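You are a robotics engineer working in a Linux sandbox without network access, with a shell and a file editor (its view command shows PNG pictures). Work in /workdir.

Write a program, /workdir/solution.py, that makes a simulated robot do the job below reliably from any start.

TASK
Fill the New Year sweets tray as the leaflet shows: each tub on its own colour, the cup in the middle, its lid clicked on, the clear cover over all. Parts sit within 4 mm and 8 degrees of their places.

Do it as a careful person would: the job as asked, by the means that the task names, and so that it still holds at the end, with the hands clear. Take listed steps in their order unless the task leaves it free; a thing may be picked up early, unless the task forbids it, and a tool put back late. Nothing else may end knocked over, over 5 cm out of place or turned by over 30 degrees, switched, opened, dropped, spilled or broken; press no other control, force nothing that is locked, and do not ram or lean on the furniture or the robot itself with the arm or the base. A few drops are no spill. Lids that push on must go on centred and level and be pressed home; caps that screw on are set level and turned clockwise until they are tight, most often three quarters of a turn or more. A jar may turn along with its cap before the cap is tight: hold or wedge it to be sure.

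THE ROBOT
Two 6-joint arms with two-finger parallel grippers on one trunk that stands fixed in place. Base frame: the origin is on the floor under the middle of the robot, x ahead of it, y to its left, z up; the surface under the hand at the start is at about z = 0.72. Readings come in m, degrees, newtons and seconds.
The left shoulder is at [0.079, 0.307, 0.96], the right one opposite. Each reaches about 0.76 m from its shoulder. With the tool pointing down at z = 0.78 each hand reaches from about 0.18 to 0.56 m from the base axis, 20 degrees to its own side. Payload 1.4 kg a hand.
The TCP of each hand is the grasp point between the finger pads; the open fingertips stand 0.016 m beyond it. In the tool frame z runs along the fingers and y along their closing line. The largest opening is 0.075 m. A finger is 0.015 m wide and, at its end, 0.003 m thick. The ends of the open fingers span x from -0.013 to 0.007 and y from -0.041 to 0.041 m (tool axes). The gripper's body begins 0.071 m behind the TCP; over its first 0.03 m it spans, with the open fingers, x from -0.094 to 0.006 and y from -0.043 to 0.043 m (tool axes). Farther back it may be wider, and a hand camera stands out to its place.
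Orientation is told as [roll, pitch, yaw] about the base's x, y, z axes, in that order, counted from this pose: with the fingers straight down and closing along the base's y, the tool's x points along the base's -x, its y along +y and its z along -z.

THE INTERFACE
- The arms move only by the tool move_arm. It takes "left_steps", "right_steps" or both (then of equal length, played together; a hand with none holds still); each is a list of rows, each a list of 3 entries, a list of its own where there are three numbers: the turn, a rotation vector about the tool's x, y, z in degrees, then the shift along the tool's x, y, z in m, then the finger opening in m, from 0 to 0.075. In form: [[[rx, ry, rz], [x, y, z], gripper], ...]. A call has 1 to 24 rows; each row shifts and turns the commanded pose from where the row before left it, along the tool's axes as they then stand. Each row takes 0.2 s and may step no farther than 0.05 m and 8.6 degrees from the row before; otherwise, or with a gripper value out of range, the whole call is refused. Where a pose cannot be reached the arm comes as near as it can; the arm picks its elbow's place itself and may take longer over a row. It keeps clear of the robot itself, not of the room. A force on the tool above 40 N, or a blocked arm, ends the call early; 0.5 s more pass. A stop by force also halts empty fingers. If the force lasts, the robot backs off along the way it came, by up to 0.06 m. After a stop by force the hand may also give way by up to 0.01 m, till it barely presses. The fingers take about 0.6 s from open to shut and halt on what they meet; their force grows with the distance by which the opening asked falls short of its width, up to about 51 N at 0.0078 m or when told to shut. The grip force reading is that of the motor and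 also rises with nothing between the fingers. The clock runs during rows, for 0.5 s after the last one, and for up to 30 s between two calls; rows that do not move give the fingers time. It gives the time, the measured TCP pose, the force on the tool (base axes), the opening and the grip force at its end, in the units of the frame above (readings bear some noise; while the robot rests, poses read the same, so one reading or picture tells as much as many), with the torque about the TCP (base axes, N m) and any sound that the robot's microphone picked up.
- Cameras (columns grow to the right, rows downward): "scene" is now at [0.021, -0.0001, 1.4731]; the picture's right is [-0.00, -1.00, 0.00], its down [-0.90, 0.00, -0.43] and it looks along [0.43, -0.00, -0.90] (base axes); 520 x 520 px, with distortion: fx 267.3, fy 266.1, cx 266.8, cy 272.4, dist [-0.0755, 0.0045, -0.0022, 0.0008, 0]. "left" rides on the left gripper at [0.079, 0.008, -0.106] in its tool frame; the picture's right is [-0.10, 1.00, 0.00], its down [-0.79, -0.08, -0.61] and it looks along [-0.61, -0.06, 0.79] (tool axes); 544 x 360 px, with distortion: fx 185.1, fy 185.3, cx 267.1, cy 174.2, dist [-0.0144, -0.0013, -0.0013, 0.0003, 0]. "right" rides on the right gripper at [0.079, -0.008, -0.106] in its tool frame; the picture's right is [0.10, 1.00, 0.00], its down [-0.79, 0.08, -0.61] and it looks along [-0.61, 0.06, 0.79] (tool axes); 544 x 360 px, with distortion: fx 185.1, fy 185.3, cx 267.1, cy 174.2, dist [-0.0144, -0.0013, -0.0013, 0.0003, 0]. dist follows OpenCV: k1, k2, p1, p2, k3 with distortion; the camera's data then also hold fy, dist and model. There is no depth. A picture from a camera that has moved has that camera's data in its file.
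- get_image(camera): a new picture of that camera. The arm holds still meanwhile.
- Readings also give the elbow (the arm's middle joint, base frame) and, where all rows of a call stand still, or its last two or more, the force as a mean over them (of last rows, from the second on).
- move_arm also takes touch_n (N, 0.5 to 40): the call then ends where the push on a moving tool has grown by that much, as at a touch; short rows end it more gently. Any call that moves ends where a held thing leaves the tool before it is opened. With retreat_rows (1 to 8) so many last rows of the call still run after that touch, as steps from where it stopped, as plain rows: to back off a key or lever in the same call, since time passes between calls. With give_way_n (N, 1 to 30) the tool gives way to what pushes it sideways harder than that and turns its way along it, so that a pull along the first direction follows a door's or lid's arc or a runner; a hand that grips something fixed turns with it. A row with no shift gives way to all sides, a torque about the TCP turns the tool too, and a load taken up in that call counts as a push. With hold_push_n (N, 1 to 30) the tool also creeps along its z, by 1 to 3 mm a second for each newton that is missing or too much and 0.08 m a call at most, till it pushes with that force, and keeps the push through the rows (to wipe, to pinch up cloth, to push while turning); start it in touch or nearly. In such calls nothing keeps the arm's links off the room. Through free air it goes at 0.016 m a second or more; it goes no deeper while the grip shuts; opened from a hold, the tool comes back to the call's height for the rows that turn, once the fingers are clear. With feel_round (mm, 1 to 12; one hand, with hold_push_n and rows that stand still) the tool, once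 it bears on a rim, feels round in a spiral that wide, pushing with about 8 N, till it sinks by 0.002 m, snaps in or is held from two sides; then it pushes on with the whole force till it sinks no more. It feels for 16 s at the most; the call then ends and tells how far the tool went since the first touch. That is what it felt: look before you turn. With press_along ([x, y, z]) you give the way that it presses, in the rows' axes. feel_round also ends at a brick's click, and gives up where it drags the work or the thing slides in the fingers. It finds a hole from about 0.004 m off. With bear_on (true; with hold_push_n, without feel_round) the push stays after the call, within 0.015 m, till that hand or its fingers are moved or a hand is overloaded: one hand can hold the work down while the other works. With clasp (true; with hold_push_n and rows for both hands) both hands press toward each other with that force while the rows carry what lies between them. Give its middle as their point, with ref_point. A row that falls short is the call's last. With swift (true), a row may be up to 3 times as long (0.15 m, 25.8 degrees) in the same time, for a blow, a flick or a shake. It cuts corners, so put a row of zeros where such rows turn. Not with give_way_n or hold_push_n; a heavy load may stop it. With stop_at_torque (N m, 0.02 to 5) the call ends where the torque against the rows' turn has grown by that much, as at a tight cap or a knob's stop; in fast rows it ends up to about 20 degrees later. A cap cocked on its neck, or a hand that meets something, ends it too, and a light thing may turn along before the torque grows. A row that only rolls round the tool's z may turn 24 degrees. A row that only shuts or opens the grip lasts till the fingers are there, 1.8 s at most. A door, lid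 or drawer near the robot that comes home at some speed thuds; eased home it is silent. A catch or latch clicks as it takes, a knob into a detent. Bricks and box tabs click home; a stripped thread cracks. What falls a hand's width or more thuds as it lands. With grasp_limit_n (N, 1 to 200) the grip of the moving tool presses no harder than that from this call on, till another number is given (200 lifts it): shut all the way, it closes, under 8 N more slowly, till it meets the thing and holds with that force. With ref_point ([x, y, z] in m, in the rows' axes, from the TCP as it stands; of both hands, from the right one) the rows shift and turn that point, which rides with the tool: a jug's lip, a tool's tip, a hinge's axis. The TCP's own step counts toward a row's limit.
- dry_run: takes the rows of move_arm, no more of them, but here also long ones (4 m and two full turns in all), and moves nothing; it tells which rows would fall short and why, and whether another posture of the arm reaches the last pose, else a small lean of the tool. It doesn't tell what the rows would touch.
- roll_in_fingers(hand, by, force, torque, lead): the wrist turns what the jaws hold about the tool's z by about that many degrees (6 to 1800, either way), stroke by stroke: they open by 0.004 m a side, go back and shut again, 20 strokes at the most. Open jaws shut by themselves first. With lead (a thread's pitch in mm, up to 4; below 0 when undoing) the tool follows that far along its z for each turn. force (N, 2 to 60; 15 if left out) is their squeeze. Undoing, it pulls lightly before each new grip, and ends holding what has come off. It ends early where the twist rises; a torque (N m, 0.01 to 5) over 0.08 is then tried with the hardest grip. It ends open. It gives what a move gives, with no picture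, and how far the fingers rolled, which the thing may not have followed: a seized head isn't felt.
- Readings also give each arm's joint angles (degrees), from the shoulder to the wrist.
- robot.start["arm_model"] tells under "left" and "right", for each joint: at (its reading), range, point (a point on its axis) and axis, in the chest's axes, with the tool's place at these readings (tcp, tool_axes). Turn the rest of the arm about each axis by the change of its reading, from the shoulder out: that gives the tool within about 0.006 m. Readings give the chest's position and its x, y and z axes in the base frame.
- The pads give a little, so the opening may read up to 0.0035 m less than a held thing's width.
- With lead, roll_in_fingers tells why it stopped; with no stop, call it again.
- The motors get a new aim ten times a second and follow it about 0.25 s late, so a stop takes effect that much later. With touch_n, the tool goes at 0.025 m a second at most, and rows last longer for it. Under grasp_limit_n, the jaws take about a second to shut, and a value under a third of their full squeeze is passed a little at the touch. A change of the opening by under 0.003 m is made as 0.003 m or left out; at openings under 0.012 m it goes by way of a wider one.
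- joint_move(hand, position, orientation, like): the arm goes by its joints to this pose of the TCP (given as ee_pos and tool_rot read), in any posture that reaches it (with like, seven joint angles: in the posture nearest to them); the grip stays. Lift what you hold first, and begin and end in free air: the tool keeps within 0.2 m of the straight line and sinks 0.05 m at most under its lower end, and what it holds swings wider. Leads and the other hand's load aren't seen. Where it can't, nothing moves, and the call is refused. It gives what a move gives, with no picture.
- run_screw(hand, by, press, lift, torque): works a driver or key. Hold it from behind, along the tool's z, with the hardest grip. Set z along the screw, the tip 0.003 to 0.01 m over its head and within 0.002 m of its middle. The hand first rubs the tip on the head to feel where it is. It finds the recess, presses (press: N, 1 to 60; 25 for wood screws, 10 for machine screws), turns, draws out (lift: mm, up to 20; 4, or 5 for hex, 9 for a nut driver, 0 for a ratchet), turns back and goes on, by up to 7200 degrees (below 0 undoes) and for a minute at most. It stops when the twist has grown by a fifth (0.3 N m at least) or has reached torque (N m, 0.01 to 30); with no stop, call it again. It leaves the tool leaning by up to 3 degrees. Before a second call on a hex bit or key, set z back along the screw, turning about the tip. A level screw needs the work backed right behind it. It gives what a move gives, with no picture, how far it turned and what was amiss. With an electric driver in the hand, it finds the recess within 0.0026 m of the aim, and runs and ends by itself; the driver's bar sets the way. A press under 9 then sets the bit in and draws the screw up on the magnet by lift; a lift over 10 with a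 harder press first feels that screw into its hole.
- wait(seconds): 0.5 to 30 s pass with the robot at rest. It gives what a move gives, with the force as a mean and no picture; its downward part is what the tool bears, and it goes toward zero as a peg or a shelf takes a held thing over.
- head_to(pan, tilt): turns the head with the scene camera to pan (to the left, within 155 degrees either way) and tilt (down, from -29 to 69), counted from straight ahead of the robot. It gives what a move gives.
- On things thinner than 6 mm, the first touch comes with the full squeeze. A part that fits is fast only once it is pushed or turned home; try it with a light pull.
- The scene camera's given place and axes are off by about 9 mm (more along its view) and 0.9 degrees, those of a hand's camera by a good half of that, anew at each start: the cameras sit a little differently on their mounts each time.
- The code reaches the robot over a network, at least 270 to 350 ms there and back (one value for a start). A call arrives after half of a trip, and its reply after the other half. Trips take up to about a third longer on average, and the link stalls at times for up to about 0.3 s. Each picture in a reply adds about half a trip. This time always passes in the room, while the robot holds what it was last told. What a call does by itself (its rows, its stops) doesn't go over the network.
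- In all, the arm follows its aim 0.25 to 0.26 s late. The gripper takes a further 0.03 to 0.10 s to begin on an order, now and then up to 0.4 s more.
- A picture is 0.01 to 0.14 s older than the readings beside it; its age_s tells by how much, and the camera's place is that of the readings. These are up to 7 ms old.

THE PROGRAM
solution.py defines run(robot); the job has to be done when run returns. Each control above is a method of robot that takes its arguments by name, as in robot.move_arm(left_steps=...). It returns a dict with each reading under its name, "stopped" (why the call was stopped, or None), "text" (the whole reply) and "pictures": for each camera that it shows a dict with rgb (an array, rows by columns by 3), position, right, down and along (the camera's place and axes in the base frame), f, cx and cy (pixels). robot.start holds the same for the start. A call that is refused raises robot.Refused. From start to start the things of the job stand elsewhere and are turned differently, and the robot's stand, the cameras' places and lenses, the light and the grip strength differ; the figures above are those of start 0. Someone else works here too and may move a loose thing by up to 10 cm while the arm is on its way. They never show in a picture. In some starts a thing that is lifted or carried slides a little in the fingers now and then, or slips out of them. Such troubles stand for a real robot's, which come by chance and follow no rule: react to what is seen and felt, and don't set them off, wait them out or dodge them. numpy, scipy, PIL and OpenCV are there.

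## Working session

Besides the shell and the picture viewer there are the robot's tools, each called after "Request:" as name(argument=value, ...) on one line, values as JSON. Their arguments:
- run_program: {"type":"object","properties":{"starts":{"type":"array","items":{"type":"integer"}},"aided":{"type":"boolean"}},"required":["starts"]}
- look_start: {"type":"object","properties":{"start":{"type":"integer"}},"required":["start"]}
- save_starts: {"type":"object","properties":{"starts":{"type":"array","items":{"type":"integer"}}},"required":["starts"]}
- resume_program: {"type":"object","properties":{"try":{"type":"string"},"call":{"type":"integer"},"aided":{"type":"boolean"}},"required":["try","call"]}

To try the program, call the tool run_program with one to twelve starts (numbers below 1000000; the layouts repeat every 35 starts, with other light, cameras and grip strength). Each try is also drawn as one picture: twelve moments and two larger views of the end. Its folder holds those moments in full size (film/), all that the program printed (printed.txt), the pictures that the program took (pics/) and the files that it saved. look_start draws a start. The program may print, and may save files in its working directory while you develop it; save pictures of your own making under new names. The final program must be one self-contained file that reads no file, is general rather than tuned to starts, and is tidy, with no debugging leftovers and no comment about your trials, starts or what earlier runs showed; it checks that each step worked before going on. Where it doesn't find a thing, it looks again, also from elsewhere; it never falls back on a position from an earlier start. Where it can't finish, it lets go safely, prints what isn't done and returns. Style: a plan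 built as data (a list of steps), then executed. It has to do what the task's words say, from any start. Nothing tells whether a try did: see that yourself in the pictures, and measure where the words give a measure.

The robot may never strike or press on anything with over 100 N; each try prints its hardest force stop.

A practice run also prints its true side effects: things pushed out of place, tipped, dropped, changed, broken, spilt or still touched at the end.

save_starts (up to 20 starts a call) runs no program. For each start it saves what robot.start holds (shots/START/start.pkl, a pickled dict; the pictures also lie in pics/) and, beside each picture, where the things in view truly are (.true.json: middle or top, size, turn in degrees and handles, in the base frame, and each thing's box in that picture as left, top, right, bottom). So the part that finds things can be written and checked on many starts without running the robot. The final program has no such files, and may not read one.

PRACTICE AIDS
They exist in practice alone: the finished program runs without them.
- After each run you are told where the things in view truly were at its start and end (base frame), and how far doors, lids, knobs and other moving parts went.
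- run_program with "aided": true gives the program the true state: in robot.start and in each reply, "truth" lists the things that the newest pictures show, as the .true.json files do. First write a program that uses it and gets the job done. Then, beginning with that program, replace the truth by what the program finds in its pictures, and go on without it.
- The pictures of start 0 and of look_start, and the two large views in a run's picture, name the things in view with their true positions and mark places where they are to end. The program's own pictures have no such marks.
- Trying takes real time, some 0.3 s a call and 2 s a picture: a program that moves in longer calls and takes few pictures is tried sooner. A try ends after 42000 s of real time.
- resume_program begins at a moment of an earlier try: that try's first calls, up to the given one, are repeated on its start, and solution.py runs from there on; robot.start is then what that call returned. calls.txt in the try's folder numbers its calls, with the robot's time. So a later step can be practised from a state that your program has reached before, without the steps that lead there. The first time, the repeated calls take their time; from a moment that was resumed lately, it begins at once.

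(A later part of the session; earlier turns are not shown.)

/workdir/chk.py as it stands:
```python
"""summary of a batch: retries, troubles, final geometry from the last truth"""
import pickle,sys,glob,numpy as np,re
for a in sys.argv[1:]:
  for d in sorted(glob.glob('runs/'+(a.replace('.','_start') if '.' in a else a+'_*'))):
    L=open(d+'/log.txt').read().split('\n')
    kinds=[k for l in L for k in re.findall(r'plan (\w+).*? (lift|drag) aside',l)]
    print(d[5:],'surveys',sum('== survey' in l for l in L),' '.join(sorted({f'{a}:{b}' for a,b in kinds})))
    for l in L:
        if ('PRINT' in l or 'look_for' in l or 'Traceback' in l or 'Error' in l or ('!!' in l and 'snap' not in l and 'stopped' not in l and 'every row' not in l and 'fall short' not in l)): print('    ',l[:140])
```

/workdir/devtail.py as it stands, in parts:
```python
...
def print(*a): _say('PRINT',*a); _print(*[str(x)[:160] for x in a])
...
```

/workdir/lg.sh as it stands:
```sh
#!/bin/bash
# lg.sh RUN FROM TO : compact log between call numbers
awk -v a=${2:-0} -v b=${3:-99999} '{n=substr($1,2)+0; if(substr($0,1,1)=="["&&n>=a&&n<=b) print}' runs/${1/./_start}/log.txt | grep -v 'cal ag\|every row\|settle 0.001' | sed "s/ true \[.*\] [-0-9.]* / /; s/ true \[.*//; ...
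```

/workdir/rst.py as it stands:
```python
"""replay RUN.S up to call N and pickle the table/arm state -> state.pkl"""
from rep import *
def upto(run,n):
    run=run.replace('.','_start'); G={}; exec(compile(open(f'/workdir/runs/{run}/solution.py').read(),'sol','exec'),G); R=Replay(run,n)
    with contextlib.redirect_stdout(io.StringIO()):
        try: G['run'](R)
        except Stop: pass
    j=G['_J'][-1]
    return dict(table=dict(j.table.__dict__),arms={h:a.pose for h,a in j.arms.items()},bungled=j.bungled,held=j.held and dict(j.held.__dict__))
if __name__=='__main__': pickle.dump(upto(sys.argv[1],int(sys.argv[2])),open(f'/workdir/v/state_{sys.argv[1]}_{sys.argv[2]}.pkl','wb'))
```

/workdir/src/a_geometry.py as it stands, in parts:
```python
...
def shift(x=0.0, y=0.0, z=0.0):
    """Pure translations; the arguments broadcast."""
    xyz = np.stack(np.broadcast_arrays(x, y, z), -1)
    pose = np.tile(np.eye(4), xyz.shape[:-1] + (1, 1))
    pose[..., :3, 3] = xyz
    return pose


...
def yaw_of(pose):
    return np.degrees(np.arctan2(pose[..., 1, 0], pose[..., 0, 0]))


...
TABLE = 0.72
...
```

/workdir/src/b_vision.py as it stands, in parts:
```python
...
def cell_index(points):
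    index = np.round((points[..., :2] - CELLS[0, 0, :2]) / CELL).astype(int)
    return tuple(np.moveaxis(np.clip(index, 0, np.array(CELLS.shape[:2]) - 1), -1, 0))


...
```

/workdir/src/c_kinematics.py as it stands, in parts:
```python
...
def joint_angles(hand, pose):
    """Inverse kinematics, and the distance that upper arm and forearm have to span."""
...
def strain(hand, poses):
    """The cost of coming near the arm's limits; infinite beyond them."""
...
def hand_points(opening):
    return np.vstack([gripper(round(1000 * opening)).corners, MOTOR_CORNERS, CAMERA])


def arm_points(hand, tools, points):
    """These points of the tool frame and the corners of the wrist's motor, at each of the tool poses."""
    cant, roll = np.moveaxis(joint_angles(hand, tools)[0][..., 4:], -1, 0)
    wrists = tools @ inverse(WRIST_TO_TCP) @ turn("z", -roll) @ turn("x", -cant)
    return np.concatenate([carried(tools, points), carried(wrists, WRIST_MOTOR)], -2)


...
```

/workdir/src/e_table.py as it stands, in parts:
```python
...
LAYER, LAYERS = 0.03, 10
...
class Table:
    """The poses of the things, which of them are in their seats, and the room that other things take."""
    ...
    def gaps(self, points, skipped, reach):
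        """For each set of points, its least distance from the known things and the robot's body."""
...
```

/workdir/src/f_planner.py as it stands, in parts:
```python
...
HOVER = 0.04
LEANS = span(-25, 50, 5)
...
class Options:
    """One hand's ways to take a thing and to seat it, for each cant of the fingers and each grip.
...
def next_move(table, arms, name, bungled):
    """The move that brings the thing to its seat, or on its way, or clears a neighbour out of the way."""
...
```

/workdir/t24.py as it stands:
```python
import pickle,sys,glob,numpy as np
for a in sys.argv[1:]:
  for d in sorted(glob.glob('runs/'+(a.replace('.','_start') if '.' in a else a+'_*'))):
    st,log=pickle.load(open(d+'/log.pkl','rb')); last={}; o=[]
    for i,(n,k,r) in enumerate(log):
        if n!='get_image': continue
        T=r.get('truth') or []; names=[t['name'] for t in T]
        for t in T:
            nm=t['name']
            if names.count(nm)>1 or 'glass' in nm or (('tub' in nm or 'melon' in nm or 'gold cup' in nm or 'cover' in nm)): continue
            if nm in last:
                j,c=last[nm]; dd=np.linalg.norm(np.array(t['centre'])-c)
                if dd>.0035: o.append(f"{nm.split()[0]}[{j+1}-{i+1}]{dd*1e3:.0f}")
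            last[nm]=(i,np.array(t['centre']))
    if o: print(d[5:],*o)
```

Request:
run_program(starts=[35,36,37,38,45,46,47,49,50,52,53,69], aided=true)

```text
start 35: the program ran to its end; ended at 844 s after 556 calls; force stops 0; side effects: none; picture: runs/018_start35/film.png
truly, at the start (base frame, m): lacquer sweets tray middle [0.46, -0.02, 0.729], turned -90.0 degrees; candied kumquat tub middle [0.384, -0.287, 0.737], turned 1.0 degrees; coconut ribbon tub middle [0.232, -0.161, 0.737], turned -75.0 degrees; pumpkin seed tub middle [0.417, -0.18, 0.737], turned 91.0 degrees; candied ginger tub middle [0.565, -0.3, 0.737], turned 174.0 degrees; candied tamarind tub middle [0.533, -0.175, 0.737], turned 97.0 degrees; lotus seed tub middle [0.472, -0.325, 0.737], turned 170.0 degrees; melon seed cup middle [0.251, -0.068, 0.743], turned 2.0 degrees; clear tray cover middle [0.46, 0.22, 0.759], turned -90.0 degrees; gold cup lid middle [0.545, 0.098, 0.725], turned 180.0 degrees; blue phin cup middle [0.44, -0.43, 0.75], turned -90.0 degrees; small coffee glass middle [0.387, -0.51, 0.759], turned -90.0 degrees; mailer leaflet middle [0.517, 0.555, 0.853], turned 90.0 degrees; gold phin lid middle [0.545, -0.43, 0.737], turned -90.0 degrees; small coffee glass middle [0.475, -0.515, 0.759], turned -90.0 degrees; small coffee glass middle [0.563, -0.52, 0.759], turned -90.0 degrees
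truly, at the end (base frame, m): lacquer sweets tray middle [0.46, -0.02, 0.729], turned -90.0 degrees; candied kumquat tub middle [0.461, -0.08, 0.744], turned -90.0 degrees; coconut ribbon tub middle [0.513, -0.05, 0.744], turned -30.0 degrees; pumpkin seed tub middle [0.512, 0.009, 0.744], turned 30.0 degrees; candied ginger tub middle [0.46, 0.04, 0.744], turned 90.0 degrees; candied tamarind tub middle [0.408, 0.011, 0.744], turned 150.0 degrees; lotus seed tub middle [0.408, -0.05, 0.744], turned -150.0 degrees; melon seed cup middle [0.46, -0.022, 0.75], turned 12.0 degrees; clear tray cover middle [0.46, -0.021, 0.766], turned 160.0 degrees; gold cup lid middle [0.46, -0.022, 0.773], turned 166.0 degrees; small coffee glass middle [0.387, -0.51, 0.759], turned -90.0 degrees; blue phin cup middle [0.44, -0.43, 0.75], turned -90.0 degrees; brass clamp frame middle [0.183, 0.77, 0.732], turned -90.0 degrees; small coffee glass middle [0.475, -0.515, 0.759], turned -90.0 degrees; mailer leaflet middle [0.517, 0.555, 0.853], turned 90.0 degrees; coffee serving board middle [0.415, -0.72, 0.729], turned -90.0 degrees
place pink tub: stopped in row 2 (right hand): the held thing left the tool; the commanded pose is now the measured one

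start 36: the program ran to its end; ended at 941 s after 608 calls; force stops 0; side effects: none; picture: runs/018_start36/film.png
truly, at the start (base frame, m): lacquer sweets tray middle [0.46, 0.08, 0.729], turned -90.0 degrees; candied kumquat tub middle [0.26, -0.193, 0.737], turned 121.0 degrees; coconut ribbon tub middle [0.251, -0.082, 0.737], turned -57.0 degrees; pumpkin seed tub middle [0.398, -0.084, 0.737], turned -119.0 degrees; candied ginger tub middle [0.565, -0.239, 0.737], turned -179.0 degrees; candied tamarind tub middle [0.5, -0.082, 0.737], turned 14.0 degrees; lotus seed tub middle [0.408, -0.212, 0.737], turned -161.0 degrees; melon seed cup middle [0.306, 0.078, 0.743], turned 34.0 degrees; clear tray cover middle [0.441, 0.328, 0.759], turned -91.0 degrees; gold cup lid middle [0.545, 0.198, 0.725], turned 180.0 degrees; blue phin cup middle [0.44, -0.33, 0.75], turned -90.0 degrees; small coffee glass middle [0.387, -0.41, 0.759], turned -90.0 degrees; gold phin lid middle [0.545, -0.33, 0.737], turned -90.0 degrees; small coffee glass middle [0.475, -0.415, 0.759], turned -90.0 degrees; lantern leaflet middle [0.686, 0.22, 0.853], turned 90.0 degrees; sweets tray leaflet middle [0.708, -0.204, 0.853], turned -90.0 degrees
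truly, at the end (base frame, m): lacquer sweets tray middle [0.46, 0.08, 0.729], turned -90.0 degrees; candied kumquat tub middle [0.461, 0.019, 0.744], turned -89.0 degrees; coconut ribbon tub middle [0.512, 0.05, 0.744], turned -30.0 degrees; pumpkin seed tub middle [0.512, 0.109, 0.744], turned 30.0 degrees; candied ginger tub middle [0.461, 0.14, 0.744], turned 90.0 degrees; candied tamarind tub middle [0.409, 0.11, 0.744], turned 150.0 degrees; lotus seed tub middle [0.408, 0.049, 0.744], turned -149.0 degrees; melon seed cup middle [0.46, 0.078, 0.75], turned 14.0 degrees; clear tray cover middle [0.461, 0.078, 0.766], turned 104.0 degrees; gold cup lid middle [0.46, 0.078, 0.773], turned -179.0 degrees; small coffee glass middle [0.387, -0.41, 0.759], turned -90.0 degrees; coffee serving board middle [0.415, -0.62, 0.729], turned -90.0 degrees; small coffee glass middle [0.475, -0.415, 0.759], turned -90.0 degrees; blue phin cup middle [0.44, -0.33, 0.75], turned -90.0 degrees; red phin cup middle [0.535, -0.515, 0.75], turned -90.0 degrees; mailer leaflet middle [0.517, 0.655, 0.853], turned 90.0 degrees
place pink tub: stopped in row 1 (left hand): the held thing left the tool; the commanded pose is now the measured one

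start 37: the program ran to its end; ended at 893 s after 604 calls; force stops 0; side effects: none; picture: runs/018_start37/film.png
truly, at the start (base frame, m): lacquer sweets tray middle [0.51, 0.13, 0.729], turned -90.0 degrees; candied kumquat tub middle [0.262, -0.025, 0.737], turned -110.0 degrees; coconut ribbon tub middle [0.407, -0.048, 0.737], turned 83.0 degrees; pumpkin seed tub middle [0.5, -0.035, 0.737], turned 2.0 degrees; candied ginger tub middle [0.59, -0.153, 0.737], turned -173.0 degrees; candied tamarind tub middle [0.578, -0.032, 0.737], turned -6.0 degrees; lotus seed tub middle [0.481, -0.151, 0.737], turned 74.0 degrees; melon seed cup middle [0.339, 0.14, 0.743], turned 44.0 degrees; clear tray cover middle [0.51, 0.37, 0.759], turned -90.0 degrees; gold cup lid middle [0.595, 0.248, 0.725], turned 180.0 degrees; small coffee glass middle [0.437, -0.36, 0.759], turned -90.0 degrees; coffee serving board middle [0.465, -0.57, 0.729], turned -90.0 degrees; small coffee glass middle [0.525, -0.365, 0.759], turned -90.0 degrees; blue phin cup middle [0.49, -0.28, 0.75], turned -90.0 degrees; red phin cup middle [0.585, -0.465, 0.75], turned -90.0 degrees; small coffee glass middle [0.613, -0.37, 0.759], turned -90.0 degrees
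truly, at the end (base frame, m): lacquer sweets tray middle [0.51, 0.13, 0.729], turned -90.0 degrees; candied kumquat tub middle [0.511, 0.07, 0.744], turned -90.0 degrees; coconut ribbon tub middle [0.561, 0.1, 0.744], turned -30.0 degrees; pumpkin seed tub middle [0.562, 0.16, 0.744], turned 30.0 degrees; candied ginger tub middle [0.51, 0.19, 0.744], turned 90.0 degrees; candied tamarind tub middle [0.458, 0.16, 0.744], turned 150.0 degrees; lotus seed tub middle [0.458, 0.1, 0.744], turned -150.0 degrees; melon seed cup middle [0.511, 0.129, 0.75], turned -40.0 degrees; clear tray cover middle [0.51, 0.128, 0.766], turned 102.0 degrees; gold cup lid middle [0.511, 0.129, 0.773], turned -166.0 degrees; small coffee glass middle [0.437, -0.36, 0.759], turned -90.0 degrees; coffee serving board middle [0.465, -0.57, 0.729], turned -90.0 degrees; small coffee glass middle [0.525, -0.365, 0.759], turned -90.0 degrees; blue phin cup middle [0.49, -0.28, 0.75], turned -90.0 degrees
place lid: the fingers do not get down beside the lid

start 38: the program ran to its end; ended at 1081 s after 583 calls; force stops 0; side effects: none; picture: runs/018_start38/film.png
truly, at the start (base frame, m): lacquer sweets tray middle [0.469, 0.094, 0.729], turned -93.0 degrees; candied kumquat tub middle [0.397, -0.212, 0.737], turned 9.0 degrees; coconut ribbon tub middle [0.286, -0.05, 0.737], turned -157.0 degrees; pumpkin seed tub middle [0.481, -0.079, 0.737], turned -3.0 degrees; candied ginger tub middle [0.376, -0.069, 0.737], turned 3.0 degrees; candied tamarind tub middle [0.559, -0.085, 0.737], turned 10.0 degrees; lotus seed tub middle [0.508, -0.202, 0.737], turned 88.0 degrees; melon seed cup middle [0.254, 0.174, 0.743], turned 79.0 degrees; clear tray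 cover middle [0.464, 0.328, 0.759], turned -91.0 degrees; gold cup lid middle [0.253, 0.081, 0.725], turned -53.0 degrees; blue phin cup middle [0.44, -0.33, 0.75], turned -90.0 degrees; small coffee glass middle [0.387, -0.41, 0.759], turned -90.0 degrees; gold phin lid middle [0.545, -0.33, 0.737], turned -90.0 degrees; small coffee glass middle [0.475, -0.415, 0.759], turned -90.0 degrees; sweets tray leaflet middle [0.716, -0.2, 0.853], turned -90.0 degrees; small coffee glass middle [0.563, -0.42, 0.759], turned -90.0 degrees
truly, at the end (base frame, m): lacquer sweets tray middle [0.469, 0.095, 0.729], turned -93.0 degrees; candied kumquat tub middle [0.467, 0.034, 0.744], turned -93.0 degrees; coconut ribbon tub middle [0.519, 0.063, 0.744], turned -33.0 degrees; pumpkin seed tub middle [0.523, 0.122, 0.744], turned 27.0 degrees; candied ginger tub middle [0.473, 0.155, 0.744], turned 87.0 degrees; candied tamarind tub middle [0.419, 0.128, 0.744], turned 146.0 degrees; lotus seed tub middle [0.415, 0.067, 0.744], turned -153.0 degrees; melon seed cup middle [0.468, 0.095, 0.75], turned -30.0 degrees; clear tray cover middle [0.468, 0.094, 0.766], turned 97.0 degrees; gold cup lid middle [0.468, 0.095, 0.773], turned 147.0 degrees; small coffee glass middle [0.387, -0.41, 0.759], turned -90.0 degrees; coffee serving board middle [0.415, -0.62, 0.729], turned -90.0 degrees; small coffee glass middle [0.475, -0.415, 0.759], turned -90.0 degrees; blue phin cup middle [0.44, -0.33, 0.75], turned -90.0 degrees; red phin cup middle [0.535, -0.515, 0.75], turned -90.0 degrees; small coffee glass middle [0.563, -0.42, 0.759], turned -90.0 degrees
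place yellow tub: the yellow tub is not where it was seen

start 45: the program ran to its end; ended at 861 s after 569 calls; force stops 0; side effects: none; picture: runs/018_start45/film.png
truly, at the start (base frame, m): lacquer sweets tray middle [0.503, 0.097, 0.729], turned -91.0 degrees; candied kumquat tub middle [0.3, -0.253, 0.737], turned -141.0 degrees; coconut ribbon tub middle [0.464, -0.098, 0.737], turned -170.0 degrees; pumpkin seed tub middle [0.273, -0.066, 0.737], turned -110.0 degrees; candied ginger tub middle [0.619, -0.204, 0.737], turned 170.0 degrees; candied tamarind tub middle [0.574, -0.093, 0.737], turned 17.0 degrees; lotus seed tub middle [0.414, -0.224, 0.737], turned 175.0 degrees; melon seed cup middle [0.303, 0.052, 0.743], turned -138.0 degrees; clear tray cover middle [0.51, 0.32, 0.759], turned -90.0 degrees; gold cup lid middle [0.342, 0.278, 0.725], turned 5.0 degrees; blue phin cup middle [0.49, -0.33, 0.75], turned -90.0 degrees; small coffee glass middle [0.437, -0.41, 0.759], turned -90.0 degrees; small coffee glass middle [0.525, -0.415, 0.759], turned -90.0 degrees; gold phin lid middle [0.595, -0.33, 0.737], turned -90.0 degrees
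truly, at the end (base frame, m): lacquer sweets tray middle [0.503, 0.097, 0.729], turned -91.0 degrees; candied kumquat tub middle [0.502, 0.038, 0.744], turned -90.0 degrees; coconut ribbon tub middle [0.554, 0.068, 0.744], turned -31.0 degrees; pumpkin seed tub middle [0.556, 0.127, 0.744], turned 30.0 degrees; candied ginger tub middle [0.504, 0.158, 0.744], turned 90.0 degrees; candied tamarind tub middle [0.451, 0.128, 0.744], turned 149.0 degrees; lotus seed tub middle [0.451, 0.068, 0.744], turned -150.0 degrees; melon seed cup middle [0.502, 0.098, 0.75], turned 78.0 degrees; clear tray cover middle [0.503, 0.096, 0.766], turned 100.0 degrees; gold cup lid middle [0.502, 0.098, 0.773], turned 40.0 degrees; small coffee glass middle [0.437, -0.41, 0.759], turned -90.0 degrees; coffee serving board middle [0.465, -0.62, 0.729], turned -90.0 degrees; blue phin cup middle [0.49, -0.33, 0.75], turned -90.0 degrees; small coffee glass middle [0.525, -0.415, 0.759], turned -90.0 degrees

start 46: the program ran to its end; ended at 921 s after 568 calls; force stops 0; side effects: none; picture: runs/018_start46/film.png
truly, at the start (base frame, m): lacquer sweets tray middle [0.46, 0.03, 0.729], turned -90.0 degrees; candied kumquat tub middle [0.299, -0.212, 0.737], turned 22.0 degrees; coconut ribbon tub middle [0.237, -0.026, 0.737], turned -174.0 degrees; pumpkin seed tub middle [0.559, -0.13, 0.737], turned -6.0 degrees; candied ginger tub middle [0.562, -0.221, 0.737], turned -94.0 degrees; candied tamarind tub middle [0.395, -0.266, 0.737], turned -170.0 degrees; lotus seed tub middle [0.473, -0.252, 0.737], turned -177.0 degrees; melon seed cup middle [0.231, 0.087, 0.743], turned -148.0 degrees; clear tray cover middle [0.46, 0.27, 0.759], turned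 -90.0 degrees; gold cup lid middle [0.545, 0.148, 0.725], turned 180.0 degrees; blue phin cup middle [0.44, -0.38, 0.75], turned -90.0 degrees; gold phin lid middle [0.545, -0.38, 0.737], turned -90.0 degrees; small coffee glass middle [0.387, -0.46, 0.759], turned -90.0 degrees; lantern leaflet middle [0.686, 0.17, 0.853], turned 90.0 degrees; small coffee glass middle [0.475, -0.465, 0.759], turned -90.0 degrees; sweets tray leaflet middle [0.716, -0.25, 0.853], turned -90.0 degrees
truly, at the end (base frame, m): lacquer sweets tray middle [0.461, 0.029, 0.729], turned -90.0 degrees; candied kumquat tub middle [0.461, -0.031, 0.744], turned -89.0 degrees; coconut ribbon tub middle [0.513, -0.001, 0.744], turned -30.0 degrees; pumpkin seed tub middle [0.514, 0.059, 0.744], turned 29.0 degrees; candied ginger tub middle [0.463, 0.089, 0.744], turned 90.0 degrees; candied tamarind tub middle [0.41, 0.06, 0.744], turned 149.0 degrees; lotus seed tub middle [0.409, -0.001, 0.744], turned -150.0 degrees; melon seed cup middle [0.462, 0.028, 0.75], turned 38.0 degrees; clear tray cover middle [0.461, 0.027, 0.766], turned 89.0 degrees; gold cup lid middle [0.462, 0.028, 0.773], turned 165.0 degrees; small coffee glass middle [0.387, -0.46, 0.759], turned -90.0 degrees; blue phin cup middle [0.44, -0.38, 0.75], turned -90.0 degrees; small coffee glass middle [0.475, -0.465, 0.759], turned -90.0 degrees; coffee serving board middle [0.415, -0.67, 0.729], turned -90.0 degrees; mailer leaflet middle [0.517, 0.605, 0.853], turned 90.0 degrees; red phin cup middle [0.535, -0.565, 0.75], turned -90.0 degrees
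place cup: the fingers do not get down beside the cup
place lid: the fingers do not get down beside the lid

start 47: the program ran to its end; ended at 327 s after 201 calls; force stops 0; side effects: none; picture: runs/018_start47/film.png
truly, at the start (base frame, m): lacquer sweets tray middle [0.46, 0.13, 0.729], turned -90.0 degrees; candied kumquat tub middle [0.219, -0.167, 0.737], turned -128.0 degrees; coconut ribbon tub middle [0.282, 0.019, 0.737], turned 108.0 degrees; pumpkin seed tub middle [0.262, 0.13, 0.737], turned 40.0 degrees; candied ginger tub middle [0.538, -0.155, 0.737], turned 151.0 degrees; candied tamarind tub middle [0.534, -0.036, 0.737], turned 10.0 degrees; lotus seed tub middle [0.426, -0.084, 0.737], turned 60.0 degrees; melon seed cup middle [0.311, 0.227, 0.743], turned -93.0 degrees; clear tray cover middle [0.447, 0.381, 0.759], turned -91.0 degrees; gold cup lid middle [0.545, 0.248, 0.725], turned 180.0 degrees; small coffee glass middle [0.387, -0.36, 0.759], turned -90.0 degrees; small coffee glass middle [0.475, -0.365, 0.759], turned -90.0 degrees; coffee serving board middle [0.415, -0.57, 0.729], turned -90.0 degrees; blue phin cup middle [0.44, -0.28, 0.75], turned -90.0 degrees; red phin cup middle [0.535, -0.465, 0.75], turned -90.0 degrees; small coffee glass middle [0.563, -0.37, 0.759], turned -90.0 degrees
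truly, at the end (base frame, m): lacquer sweets tray middle [0.46, 0.13, 0.729], turned -90.0 degrees; candied kumquat tub middle [0.219, -0.167, 0.737], turned -128.0 degrees; coconut ribbon tub middle [0.513, 0.1, 0.744], turned -30.0 degrees; pumpkin seed tub middle [0.512, 0.161, 0.744], turned 30.0 degrees; candied ginger tub middle [0.538, -0.155, 0.737], turned 151.0 degrees; candied tamarind tub middle [0.534, -0.036, 0.737], turned 10.0 degrees; lotus seed tub middle [0.426, -0.084, 0.737], turned 60.0 degrees; melon seed cup middle [0.311, 0.227, 0.743], turned -93.0 degrees; clear tray cover middle [0.447, 0.381, 0.759], turned -91.0 degrees; gold cup lid middle [0.545, 0.248, 0.725], turned 180.0 degrees; small coffee glass middle [0.387, -0.36, 0.759], turned -90.0 degrees; coffee serving board middle [0.415, -0.57, 0.729], turned -90.0 degrees; small coffee glass middle [0.475, -0.365, 0.759], turned -90.0 degrees; blue phin cup middle [0.44, -0.28, 0.75], turned -90.0 degrees; red phin cup middle [0.535, -0.465, 0.75], turned -90.0 degrees; small coffee glass middle [0.563, -0.37, 0.759], turned -90.0 degrees
place orange tub: no hand can bring the orange tub to its place
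place orange tub: no hand can bring the orange tub to its place
place orange tub: no hand can bring the orange tub to its place
place orange tub: no hand can bring the orange tub to its place
place orange tub: no hand can bring the orange tub to its place
place orange tub: no hand can bring the orange tub to its place
place orange tub: no hand can bring the orange tub to its place
place orange tub: no hand can bring the orange tub to its place
place orange tub: no hand can bring the orange tub to its place
place orange tub: no hand can bring the orange tub to its place
place orange tub: no hand can bring the orange tub to its place
place orange tub: no hand can bring the orange tub to its place
not done: place orange tub
not done: place white tub
not done: place brown tub
not done: place yellow tub
not done: place cup
not done: place lid
not done: click lid
not done: place cover

start 49: the program ran to its end; ended at 790 s after 558 calls; force stops 0; side effects: none; picture: runs/018_start49/film.png
truly, at the start (base frame, m): lacquer sweets tray middle [0.46, -0.02, 0.729], turned -90.0 degrees; candied kumquat tub middle [0.32, -0.326, 0.737], turned -167.0 degrees; coconut ribbon tub middle [0.245, -0.166, 0.737], turned -72.0 degrees; pumpkin seed tub middle [0.406, -0.213, 0.737], turned -52.0 degrees; candied ginger tub middle [0.427, -0.315, 0.737], turned -76.0 degrees; candied tamarind tub middle [0.524, -0.213, 0.737], turned -153.0 degrees; lotus seed tub middle [0.28, -0.053, 0.737], turned -151.0 degrees; melon seed cup middle [0.334, 0.119, 0.743], turned -86.0 degrees; clear tray cover middle [0.46, 0.22, 0.759], turned -90.0 degrees; gold cup lid middle [0.545, 0.098, 0.725], turned 180.0 degrees; mailer leaflet middle [0.517, 0.555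, 0.853], turned 90.0 degrees; blue phin cup middle [0.44, -0.43, 0.75], turned -90.0 degrees; gold phin lid middle [0.545, -0.43, 0.737], turned -90.0 degrees; small coffee glass middle [0.387, -0.51, 0.759], turned -90.0 degrees; sweets tray leaflet middle [0.716, -0.3, 0.853], turned -90.0 degrees; small coffee glass middle [0.475, -0.515, 0.759], turned -90.0 degrees
truly, at the end (base frame, m): lacquer sweets tray middle [0.46, -0.02, 0.729], turned -90.0 degrees; candied kumquat tub middle [0.461, -0.08, 0.744], turned -90.0 degrees; coconut ribbon tub middle [0.512, -0.051, 0.744], turned -30.0 degrees; pumpkin seed tub middle [0.511, 0.009, 0.744], turned 30.0 degrees; candied ginger tub middle [0.461, 0.04, 0.744], turned 90.0 degrees; candied tamarind tub middle [0.408, 0.01, 0.744], turned 150.0 degrees; lotus seed tub middle [0.408, -0.051, 0.744], turned -150.0 degrees; melon seed cup middle [0.46, -0.019, 0.75], turned -115.0 degrees; clear tray cover middle [0.46, -0.022, 0.766], turned 149.0 degrees; gold cup lid middle [0.46, -0.019, 0.773], turned 150.0 degrees; small coffee glass middle [0.387, -0.51, 0.759], turned -90.0 degrees; blue phin cup middle [0.44, -0.43, 0.75], turned -90.0 degrees; small coffee glass middle [0.475, -0.515, 0.759], turned -90.0 degrees; brass clamp frame middle [0.183, 0.77, 0.732], turned -90.0 degrees; mailer leaflet middle [0.517, 0.555, 0.853], turned 90.0 degrees; coffee serving board middle [0.415, -0.72, 0.729], turned -90.0 degrees

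start 50: the program ran to its end; ended at 821 s after 554 calls; force stops 0; side effects: none; picture: runs/018_start50/film.png
truly, at the start (base frame, m): lacquer sweets tray middle [0.46, 0.13, 0.729], turned -90.0 degrees; candied kumquat tub middle [0.291, -0.161, 0.737], turned -23.0 degrees; coconut ribbon tub middle [0.389, -0.078, 0.737], turned -173.0 degrees; pumpkin seed tub middle [0.484, -0.045, 0.737], turned 0.0 degrees; candied ginger tub middle [0.247, 0.009, 0.737], turned -160.0 degrees; candied tamarind tub middle [0.567, -0.063, 0.737], turned 2.0 degrees; lotus seed tub middle [0.515, -0.169, 0.737], turned -19.0 degrees; melon seed cup middle [0.273, 0.248, 0.743], turned -71.0 degrees; clear tray cover middle [0.437, 0.374, 0.759], turned -89.0 degrees; gold cup lid middle [0.287, 0.13, 0.725], turned 129.0 degrees; small coffee glass middle [0.387, -0.36, 0.759], turned -90.0 degrees; coffee serving board middle [0.415, -0.57, 0.729], turned -90.0 degrees; small coffee glass middle [0.475, -0.365, 0.759], turned -90.0 degrees; red phin cup middle [0.535, -0.465, 0.75], turned -90.0 degrees; blue phin cup middle [0.44, -0.28, 0.75], turned -90.0 degrees; small coffee glass middle [0.563, -0.37, 0.759], turned -90.0 degrees
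truly, at the end (base frame, m): lacquer sweets tray middle [0.46, 0.13, 0.729], turned -90.0 degrees; candied kumquat tub middle [0.46, 0.07, 0.744], turned -90.0 degrees; coconut ribbon tub middle [0.512, 0.1, 0.744], turned -30.0 degrees; pumpkin seed tub middle [0.512, 0.161, 0.744], turned 29.0 degrees; candied ginger tub middle [0.459, 0.19, 0.744], turned 91.0 degrees; candied tamarind tub middle [0.408, 0.161, 0.744], turned 150.0 degrees; lotus seed tub middle [0.408, 0.1, 0.744], turned -150.0 degrees; melon seed cup middle [0.459, 0.13, 0.75], turned -110.0 degrees; clear tray cover middle [0.459, 0.129, 0.766], turned 104.0 degrees; gold cup lid middle [0.459, 0.13, 0.773], turned -6.0 degrees; small coffee glass middle [0.387, -0.36, 0.759], turned -90.0 degrees; coffee serving board middle [0.415, -0.57, 0.729], turned -90.0 degrees; small coffee glass middle [0.475, -0.365, 0.759], turned -90.0 degrees; blue phin cup middle [0.44, -0.28, 0.75], turned -90.0 degrees; red phin cup middle [0.535, -0.465, 0.75], turned -90.0 degrees; mailer leaflet middle [0.516, 0.705, 0.853], turned 90.0 degrees

start 52: the program ran to its end; ended at 858 s after 541 calls; force stops 0; side effects: none; picture: runs/018_start52/film.png
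truly, at the start (base frame, m): lacquer sweets tray middle [0.46, 0.13, 0.729], turned -90.0 degrees; candied kumquat tub middle [0.312, -0.166, 0.737], turned 9.0 degrees; coconut ribbon tub middle [0.223, 0.042, 0.737], turned 108.0 degrees; pumpkin seed tub middle [0.362, -0.045, 0.737], turned 28.0 degrees; candied ginger tub middle [0.571, -0.167, 0.737], turned -179.0 degrees; candied tamarind tub middle [0.512, -0.032, 0.737], turned 2.0 degrees; lotus seed tub middle [0.477, -0.152, 0.737], turned 177.0 degrees; melon seed cup middle [0.309, 0.149, 0.743], turned -100.0 degrees; clear tray cover middle [0.47, 0.374, 0.759], turned -92.0 degrees; gold cup lid middle [0.545, 0.248, 0.725], turned 180.0 degrees; small coffee glass middle [0.387, -0.36, 0.759], turned -90.0 degrees; small coffee glass middle [0.475, -0.365, 0.759], turned -90.0 degrees; coffee serving board middle [0.415, -0.57, 0.729], turned -90.0 degrees; blue phin cup middle [0.44, -0.28, 0.75], turned -90.0 degrees; red phin cup middle [0.535, -0.465, 0.75], turned -90.0 degrees; small coffee glass middle [0.563, -0.37, 0.759], turned -90.0 degrees
truly, at the end (base frame, m): lacquer sweets tray middle [0.461, 0.13, 0.729], turned -90.0 degrees; candied kumquat tub middle [0.461, 0.069, 0.744], turned -90.0 degrees; coconut ribbon tub middle [0.513, 0.1, 0.744], turned -30.0 degrees; pumpkin seed tub middle [0.512, 0.159, 0.744], turned 30.0 degrees; candied ginger tub middle [0.462, 0.19, 0.744], turned 90.0 degrees; candied tamarind tub middle [0.408, 0.159, 0.744], turned 150.0 degrees; lotus seed tub middle [0.409, 0.1, 0.744], turned -149.0 degrees; melon seed cup middle [0.461, 0.129, 0.75], turned -117.0 degrees; clear tray cover middle [0.461, 0.128, 0.766], turned 73.0 degrees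; gold cup lid middle [0.461, 0.129, 0.773], turned -146.0 degrees; small coffee glass middle [0.387, -0.36, 0.759], turned -90.0 degrees; coffee serving board middle [0.415, -0.57, 0.729], turned -90.0 degrees; small coffee glass middle [0.475, -0.365, 0.759], turned -90.0 degrees; blue phin cup middle [0.44, -0.28, 0.75], turned -90.0 degrees; red phin cup middle [0.535, -0.465, 0.75], turned -90.0 degrees; small coffee glass middle [0.563, -0.37, 0.759], turned -90.0 degrees
place cover: stopped in row 5 (left hand): the held thing left the tool; the commanded pose is now the measured one

start 53: the program ran to its end; ended at 897 s after 602 calls; force stops 0; side effects: none; picture: runs/018_start53/film.png
truly, at the start (base frame, m): lacquer sweets tray middle [0.515, 0.044, 0.729], turned -93.0 degrees; candied kumquat tub middle [0.437, -0.28, 0.737], turned 1.0 degrees; coconut ribbon tub middle [0.263, -0.182, 0.737], turned -33.0 degrees; pumpkin seed tub middle [0.541, -0.149, 0.737], turned 62.0 degrees; candied ginger tub middle [0.6, -0.262, 0.737], turned 172.0 degrees; candied tamarind tub middle [0.403, -0.149, 0.737], turned 100.0 degrees; lotus seed tub middle [0.517, -0.255, 0.737], turned -179.0 degrees; melon seed cup middle [0.264, 0.135, 0.743], turned -97.0 degrees; clear tray cover middle [0.497, 0.273, 0.759], turned -93.0 degrees; gold cup lid middle [0.31, 0.013, 0.725], turned -37.0 degrees; blue phin cup middle [0.49, -0.38, 0.75], turned -90.0 degrees; small coffee glass middle [0.437, -0.46, 0.759], turned -90.0 degrees; gold phin lid middle [0.595, -0.38, 0.737], turned -90.0 degrees; small coffee glass middle [0.525, -0.465, 0.759], turned -90.0 degrees; small coffee glass middle [0.613, -0.47, 0.759], turned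 -90.0 degrees; sweets tray leaflet middle [0.766, -0.25, 0.853], turned -90.0 degrees
truly, at the end (base frame, m): lacquer sweets tray middle [0.516, 0.044, 0.729], turned -93.0 degrees; candied kumquat tub middle [0.513, -0.016, 0.744], turned -93.0 degrees; coconut ribbon tub middle [0.566, 0.012, 0.744], turned -33.0 degrees; pumpkin seed tub middle [0.568, 0.071, 0.744], turned 27.0 degrees; candied ginger tub middle [0.519, 0.105, 0.744], turned 87.0 degrees; candied tamarind tub middle [0.466, 0.078, 0.744], turned 147.0 degrees; lotus seed tub middle [0.462, 0.017, 0.744], turned -153.0 degrees; melon seed cup middle [0.517, 0.044, 0.75], turned -48.0 degrees; clear tray cover middle [0.516, 0.043, 0.766], turned 175.0 degrees; gold cup lid middle [0.517, 0.044, 0.773], turned -77.0 degrees; small coffee glass middle [0.437, -0.46, 0.759], turned -90.0 degrees; blue phin cup middle [0.49, -0.38, 0.75], turned -90.0 degrees; small coffee glass middle [0.525, -0.465, 0.759], turned -90.0 degrees; brass clamp frame middle [0.233, 0.82, 0.732], turned -90.0 degrees; coffee serving board middle [0.465, -0.67, 0.729], turned -90.0 degrees

start 69: the program ran to its end; ended at 353 s after 209 calls; force stops 0; side effects: none; picture: runs/018_start69/film.png
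truly, at the start (base frame, m): lacquer sweets tray middle [0.46, -0.07, 0.729], turned -90.0 degrees; candied kumquat tub middle [0.211, -0.317, 0.737], turned 23.0 degrees; coconut ribbon tub middle [0.292, -0.165, 0.737], turned -67.0 degrees; pumpkin seed tub middle [0.447, -0.246, 0.737], turned 2.0 degrees; candied ginger tub middle [0.563, -0.369, 0.737], turned 176.0 degrees; candied tamarind tub middle [0.566, -0.227, 0.737], turned 0.0 degrees; lotus seed tub middle [0.443, -0.365, 0.737], turned 159.0 degrees; melon seed cup middle [0.304, -0.055, 0.743], turned -109.0 degrees; clear tray cover middle [0.406, 0.163, 0.759], turned -88.0 degrees; gold cup lid middle [0.545, 0.048, 0.725], turned 180.0 degrees; blue phin cup middle [0.44, -0.48, 0.75], turned -90.0 degrees; small coffee glass middle [0.387, -0.56, 0.759], turned -90.0 degrees; small coffee glass middle [0.475, -0.565, 0.759], turned -90.0 degrees; gold phin lid middle [0.545, -0.48, 0.737], turned -90.0 degrees; lantern leaflet middle [0.686, 0.07, 0.853], turned 90.0 degrees
truly, at the end (base frame, m): lacquer sweets tray middle [0.46, -0.07, 0.729], turned -90.0 degrees; candied kumquat tub middle [0.211, -0.317, 0.737], turned 23.0 degrees; coconut ribbon tub middle [0.513, -0.099, 0.744], turned -30.0 degrees; pumpkin seed tub middle [0.511, -0.041, 0.744], turned 30.0 degrees; candied ginger tub middle [0.563, -0.369, 0.737], turned 176.0 degrees; candied tamarind tub middle [0.566, -0.227, 0.737], turned 0.0 degrees; lotus seed tub middle [0.443, -0.365, 0.737], turned 159.0 degrees; melon seed cup middle [0.304, -0.055, 0.743], turned -109.0 degrees; clear tray cover middle [0.406, 0.163, 0.759], turned -88.0 degrees; gold cup lid middle [0.545, 0.048, 0.725], turned 180.0 degrees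; small coffee glass middle [0.387, -0.56, 0.759], turned -90.0 degrees; brass clamp frame middle [0.183, 0.72, 0.732], turned -90.0 degrees; blue phin cup middle [0.44, -0.48, 0.75], turned -90.0 degrees; small coffee glass middle [0.475, -0.565, 0.759], turned -90.0 degrees; mailer leaflet middle [0.516, 0.505, 0.853], turned 90.0 degrees; gold phin lid middle [0.545, -0.48, 0.737], turned -90.0 degrees
place orange tub: no hand can bring the orange tub to its place
place orange tub: no hand can bring the orange tub to its place
place orange tub: no hand can bring the orange tub to its place
place orange tub: no hand can bring the orange tub to its place
place orange tub: no hand can bring the orange tub to its place
place orange tub: no hand can bring the orange tub to its place
place orange tub: no hand can bring the orange tub to its place
place orange tub: no hand can bring the orange tub to its place
place orange tub: no hand can bring the orange tub to its place
place orange tub: no hand can bring the orange tub to its place
place orange tub: no hand can bring the orange tub to its place
place orange tub: no hand can bring the orange tub to its place
not done: place orange tub
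not done: place white tub
not done: place brown tub
not done: place yellow tub
not done: place cup
not done: place lid
not done: click lid
not done: place cover
```

```bash
cd /workdir && (OMP_NUM_THREADS=1 timeout 550 python rst.py 018.47 193 & OMP_NUM_THREADS=1 timeout 550 python rst.py 018.69 200; wait); python t24.py 018 | sed 's/bamboo[^ ]*//g'; python chk.py 018 | grep -v 'no hand\|not done'; cat > t55.py <<'E'
from dev import *
import sys,types
for f in sys.argv[2:]:
    name=sys.argv[1]
    st=pickle.load(open(f'v/state_{f}.pkl','rb')); T=Table(); T.__dict__.update(st['table'])
    arms=[types.SimpleNamespace(hand=h,pose=p) for h,p in st['arms'].items()]
    print(f,T.poses[name][:3,3].round(3),yaw_of(T.poses[name]).round())
    for a in arms:
        o=Options(T,a,name,[]); P=arm_points(a.hand,o.picks[0],hand_points(.075)); L=np.clip((P[...,2]-TABLE-.008)//LAYER,0,LAYERS).astype(int); room=T.room[(L,*cell_index(P))].min(-1)
        gap=T.gaps(P,[name],.03); gap0=T.gaps(P[...,:-8,:],[name],.03); S=np.maximum(strain(a.hand,o.picks[0]),strain(a.hand,shift(z=HOVER)@o.picks[0]))
        for c,g in zip(*np.unravel_index(np.argsort(o.pick_costs[0],axis=None)[:5],S.shape)):
            if np.isfinite(S[c,g]): print(' ',a.hand,'cant',c,'flip',g//16,'lean',LEANS[g%16],'cost',o.pick_costs[0,c,g].round(1),'room',(room[c,g]*1e3).round(),'gap',(gap[c,g]*1e3).round(),(gap0[c,g]*1e3).round(),'strain',S[c,g].round(1),joint_angles(a.hand,o.picks[0,c,g])[0].round())
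    try: m=next_move(T,arms,name,[]); print(m.kind,m.hand,m.cost)
    except Trouble as e: print(e)
E
OMP_NUM_THREADS=1 python t55.py 'orange tub' 018.47_193 018.69_200
```

```text
018_start37 
018_start35 surveys 15 orange:lift pink:lift
     [118] PRINT place pink tub: stopped in row 2 (right hand): the held thing left the tool; the commanded pose is now the measured one
018_start36 surveys 16 green:lift pink:lift yellow:lift
     [209] PRINT place pink tub: stopped in row 1 (left hand): the held thing left the tool; the commanded pose is now the measured one
018_start37 surveys 16 brown:drag orange:lift yellow:lift
     [489] PRINT place lid: the fingers do not get down beside the lid
018_start38 surveys 14 brown:drag yellow:lift
     [157]  look_for orange tub [467.1, 89.2]
     [160]  look_for orange tub [300.0, -100.0]
     [163]  look_for orange tub [300.0, 100.0]
     [170]  look_for orange tub [300.0, -300.0]
     [176]  look_for orange tub [300.0, 300.0]
     [184]  look_for orange tub [480.0, -100.0]
     [188]  look_for orange tub [480.0, 100.0]
     [194]  look_for orange tub [480.0, -300.0]
     [361] PRINT place yellow tub: the yellow tub is not where it was seen
     [371]  look_for yellow tub [236.6, 77.7]
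     [379]  look_for yellow tub [464.9, 90.3]
     [385]  look_for yellow tub [300.0, -100.0]
018_start45 surveys 15 brown:drag green:lift yellow:lift
018_start46 surveys 15 yellow:lift
     [375]    !! {'left hand out of reach, approached as far as the arm can': "row 1 (row 1: the arm would meet the robot's body; short by 0.004 
     [376]    !! {'left hand out of reach, approached as far as the arm can': "row 1 (row 1: the arm would meet the robot's body; short by 0.004 
     [377]    !! {'left hand out of reach, approached as far as the arm can': "row 1 (row 1: the arm would meet the robot's body; short by 0.004 
     [378]    !! {'left hand out of reach, approached as far as the arm can': "row 1 (row 1: the arm would meet the robot's body; short by 0.004 
     [378] PRINT place cup: the fingers do not get down beside the cup
     [446] PRINT place lid: the fingers do not get down beside the lid
018_start47 surveys 17 green:lift
018_start49 surveys 14 pink:lift yellow:lift
018_start50 surveys 14 brown:drag yellow:lift
018_start52 surveys 14 yellow:lift
     [490] PRINT place cover: stopped in row 5 (left hand): the held thing left the tool; the commanded pose is now the measured one
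018_start53 surveys 15 green:lift pink:lift yellow:lift
018_start69 surveys 17 orange:drag pink:lift
018.47_193 [ 0.197 -0.183  0.722] -131.0
  left cant 5 flip 0 lean -5.0 cost 124.1 room 56.0 gap -5.0 -5.0 strain 4.0 [-66.  74.  40.  62.  19. -24.]
  left cant 7 flip 0 lean -5.0 cost 129.1 room 51.0 gap -6.0 -6.0 strain 2.0 [-64.  71.  49.  56.  24. -23.]
  left cant 3 flip 0 lean 0.0 cost 129.9 room 75.0 gap -11.0 -11.0 strain 2.1 [-68.  69.  49.  56.  12. -27.]
  left cant 1 flip 0 lean 0.0 cost 135.8 room 86.0 gap -13.0 -13.0 strain 4.8 [-70.  74.  38.  64.   6. -29.]
  left cant 5 flip 0 lean 0.0 cost 138.8 room 70.0 gap -13.0 -13.0 strain 1.3 [-66.  66.  56.  50.  16. -26.]
  right cant 1 flip 0 lean -10.0 cost 114.0 room 71.0 gap -6.0 -6.0 strain 0.0 [ 23.  21. 144.  26.  -6.  64.]
  right cant 3 flip 0 lean -5.0 cost 114.2 room 94.0 gap -4.0 -4.0 strain 0.0 [ 28.  23. 140.  31.  -0.  69.]
  right cant 3 flip 0 lean -10.0 cost 115.4 room 75.0 gap -5.0 -5.0 strain 0.0 [ 25.  25. 138.  32.  -4.  66.]
  right cant 1 flip 0 lean -15.0 cost 115.7 room 51.0 gap -6.0 -6.0 strain 0.0 [ 19.  24. 142.  28. -10.  60.]
  right cant 3 flip 0 lean -15.0 cost 116.9 room 56.0 gap -6.0 -6.0 strain 0.0 [ 22.  28. 137.  34.  -7.  63.]
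no hand can bring the orange tub to its place
018.69_200 [ 0.2  -0.32  0.72] 23.0
  right cant 6 flip 1 lean 0.0 cost 120.8 room 50.0 gap -7.0 -7.0 strain 0.0 [-10.  21. 145.  30.  10.  59.]
  right cant 4 flip 1 lean -15.0 cost 121.0 room 34.0 gap -8.0 -8.0 strain 0.0 [-22.  27. 141.  33.  -2.  47.]
  right cant 6 flip 1 lean -5.0 cost 121.0 room 50.0 gap -7.0 -7.0 strain 0.0 [-13.  24. 142.  32.   7.  56.]
  right cant 6 flip 1 lean -10.0 cost 121.4 room 47.0 gap -7.0 -7.0 strain 0.0 [-16.  26. 140.  34.   4.  53.]
  right cant 6 flip 1 lean -15.0 cost 122.0 room 33.0 gap -7.0 -7.0 strain 0.0 [-19.  30. 137.  37.   1.  51.]
no hand can bring the orange tub to its place
```

```bash
cd /workdir && ./lg.sh 018.47 60 200 | grep -v 'sink\|shut\|no hand\|survey' | cut -c1-110 | head -40; grep -h 'fall short' runs/018_start*/log.txt | cut -c1-330 | sed -n '1p;5p;12p;20p'; grep -c 'fall short' runs/018_start*/log.txt | tr '\n' ' '; grep -h 'body' runs/018_start46/log.txt | cut -c1-300 | tail -2
```

```text
[70] errors left [-1.45,-0.7,0.66,-1.24,-0.54,-0.67] [-1.3,-2.6,2.9,0.3,0.2,-0.0]
[70] errors right [-0.51,0.71,-0.45,3.01,2.28,-2.84] [-0.1,-0.3,-5.4,-0.3,0.1,-0.8]
[70] head [-9.5,-2.1,-3.6,-0.3,1.4,2.1] {'green tub': np.float64(30.0),'pink tub': np.float64(330.0),'orange t
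[71]  discover green tub err [-0.5,-5.2,-0.1] yaw -2.0 tilt 0.1/0
[71]  discover pink tub err [-2.4,-5.9,0.0] yaw -2.2 tilt 0.2/0
[71]  discover orange tub err [-7.5,-6.7,0.0] yaw 0.4 tilt 0.0/0
[71]  discover white tub err [-3.9,-10.1,-0.1] yaw -0.4 tilt 0.1/0
[71]  discover brown tub err [-4.2,-12.2,-0.0] yaw -1.5 tilt 0.1/0
[71]  discover yellow tub err [-5.4,-12.8,-0.0] yaw -2.0 tilt 0.1/0
[71]  discover cup err [0.5,-5.3,0.2] yaw 0.0 tilt 0.1/0
[71]  discover lid err [0.4,-11.7,0.4] yaw 0.0 tilt 0.1/0
[71]  discover cover err [1.4,-9.7,-0.2] yaw 0.0 tilt 0.2/0
[71] plan green tub lift aside left lean 0 cant 0 tilt 0 cost 15.2 
[75]  measure green tub True 0.96 err [-2.5,-6.1,0.3] yaw -1.5 tilt 0.2/0 
[75]  measure cup True 0.99 err [-0.2,-6.6,-0.2] yaw 0.0 tilt 0.1/0 
[75] plan green tub lift aside left lean 0 cant -0 tilt 0 cost 13.6 
[101]  measure green tub True 0.96 err [-7.9,-9.0,5.5] yaw -1.5 tilt 0.6/0 
[107] plan green tub seat left lean 35 cant 0 tilt 8 cost 9.3 
[111]  measure green tub True 0.69 err [-12.2,-11.7,3.3] yaw 0.4 tilt 0.7/0 
[111]  measure orange tub True 0.67 err [-21.9,-16.3,1.6] yaw -2.9 tilt 0.1/0 
[111] plan green tub seat left lean 35 cant 0 tilt 8 cost 6.5 
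[128]  grip 0.78 err [1.4,-10.0,1.0] yaw -0.4 tilt 8.4/8 slid [0.4,5.0,2.8,-0.7,-0.3,-0.4]
[128]  tray 0.87 err [0.4,-10.1,1.4] yaw -1.0 tilt 0.2/0
[141]  tray 0.86 err [0.1,-11.3,1.8] yaw -1.3 tilt 0.2/0
[141]  measure green tub True 0.93 err [0.1,-11.9,1.0] yaw -1.6 tilt 0.2/0 off [-0.1,1.7,0.2,0.3,0.0,-0.4]
[145] plan pink tub seat left lean -20 cant 0 tilt 0 cost 3.7 
[150]  measure pink tub True 0.98 err [-6.3,-6.9,3.0] yaw -1.5 tilt 0.1/0 
[150] plan pink tub seat left lean -20 cant -0 tilt 0 cost 2.4 
[167]  grip 0.88 err [-1.2,-9.6,3.4] yaw -1.2 tilt 0.7/1 slid [-0.4,0.0,1.0,0.8,0.5,0.1]
[167]  tray 0.98 err [-0.0,-8.9,3.2] yaw -1.4 tilt 0.4/0
[184]  tray 0.95 err [-0.0,-9.7,3.4] yaw -1.5 tilt 0.3/0
[184]  measure pink tub True 1.0 err [-1.4,-10.9,3.0] yaw -1.7 tilt 0.1/0 off [0.1,0.4,0.7,0.1,-0.3,-0.2]
runs/018_start35/log.txt:0 runs/018_start36/log.txt:0 runs/018_start37/log.txt:0 runs/018_start38/log.txt:0 runs/018_start45/log.txt:0 runs/018_start46/log.txt:0 runs/018_start47/log.txt:0 runs/018_start49/log.txt:0 runs/018_start50/log.txt:0 runs/018_start52/log.txt:0 runs/018_start53/log.txt:0 runs/018_start69/log.txt:0 [377]    !! {'left hand out of reach, approached as far as the arm can': "row 1 (row 1: the arm would meet the robot's body; short by 0.004 m and 0.0 degrees)"}
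[378]    !! {'left hand out of reach, approached as far as the arm can': "row 1 (row 1: the arm would meet the robot's body; short by 0.004 m and 0.0 degrees)"}
```

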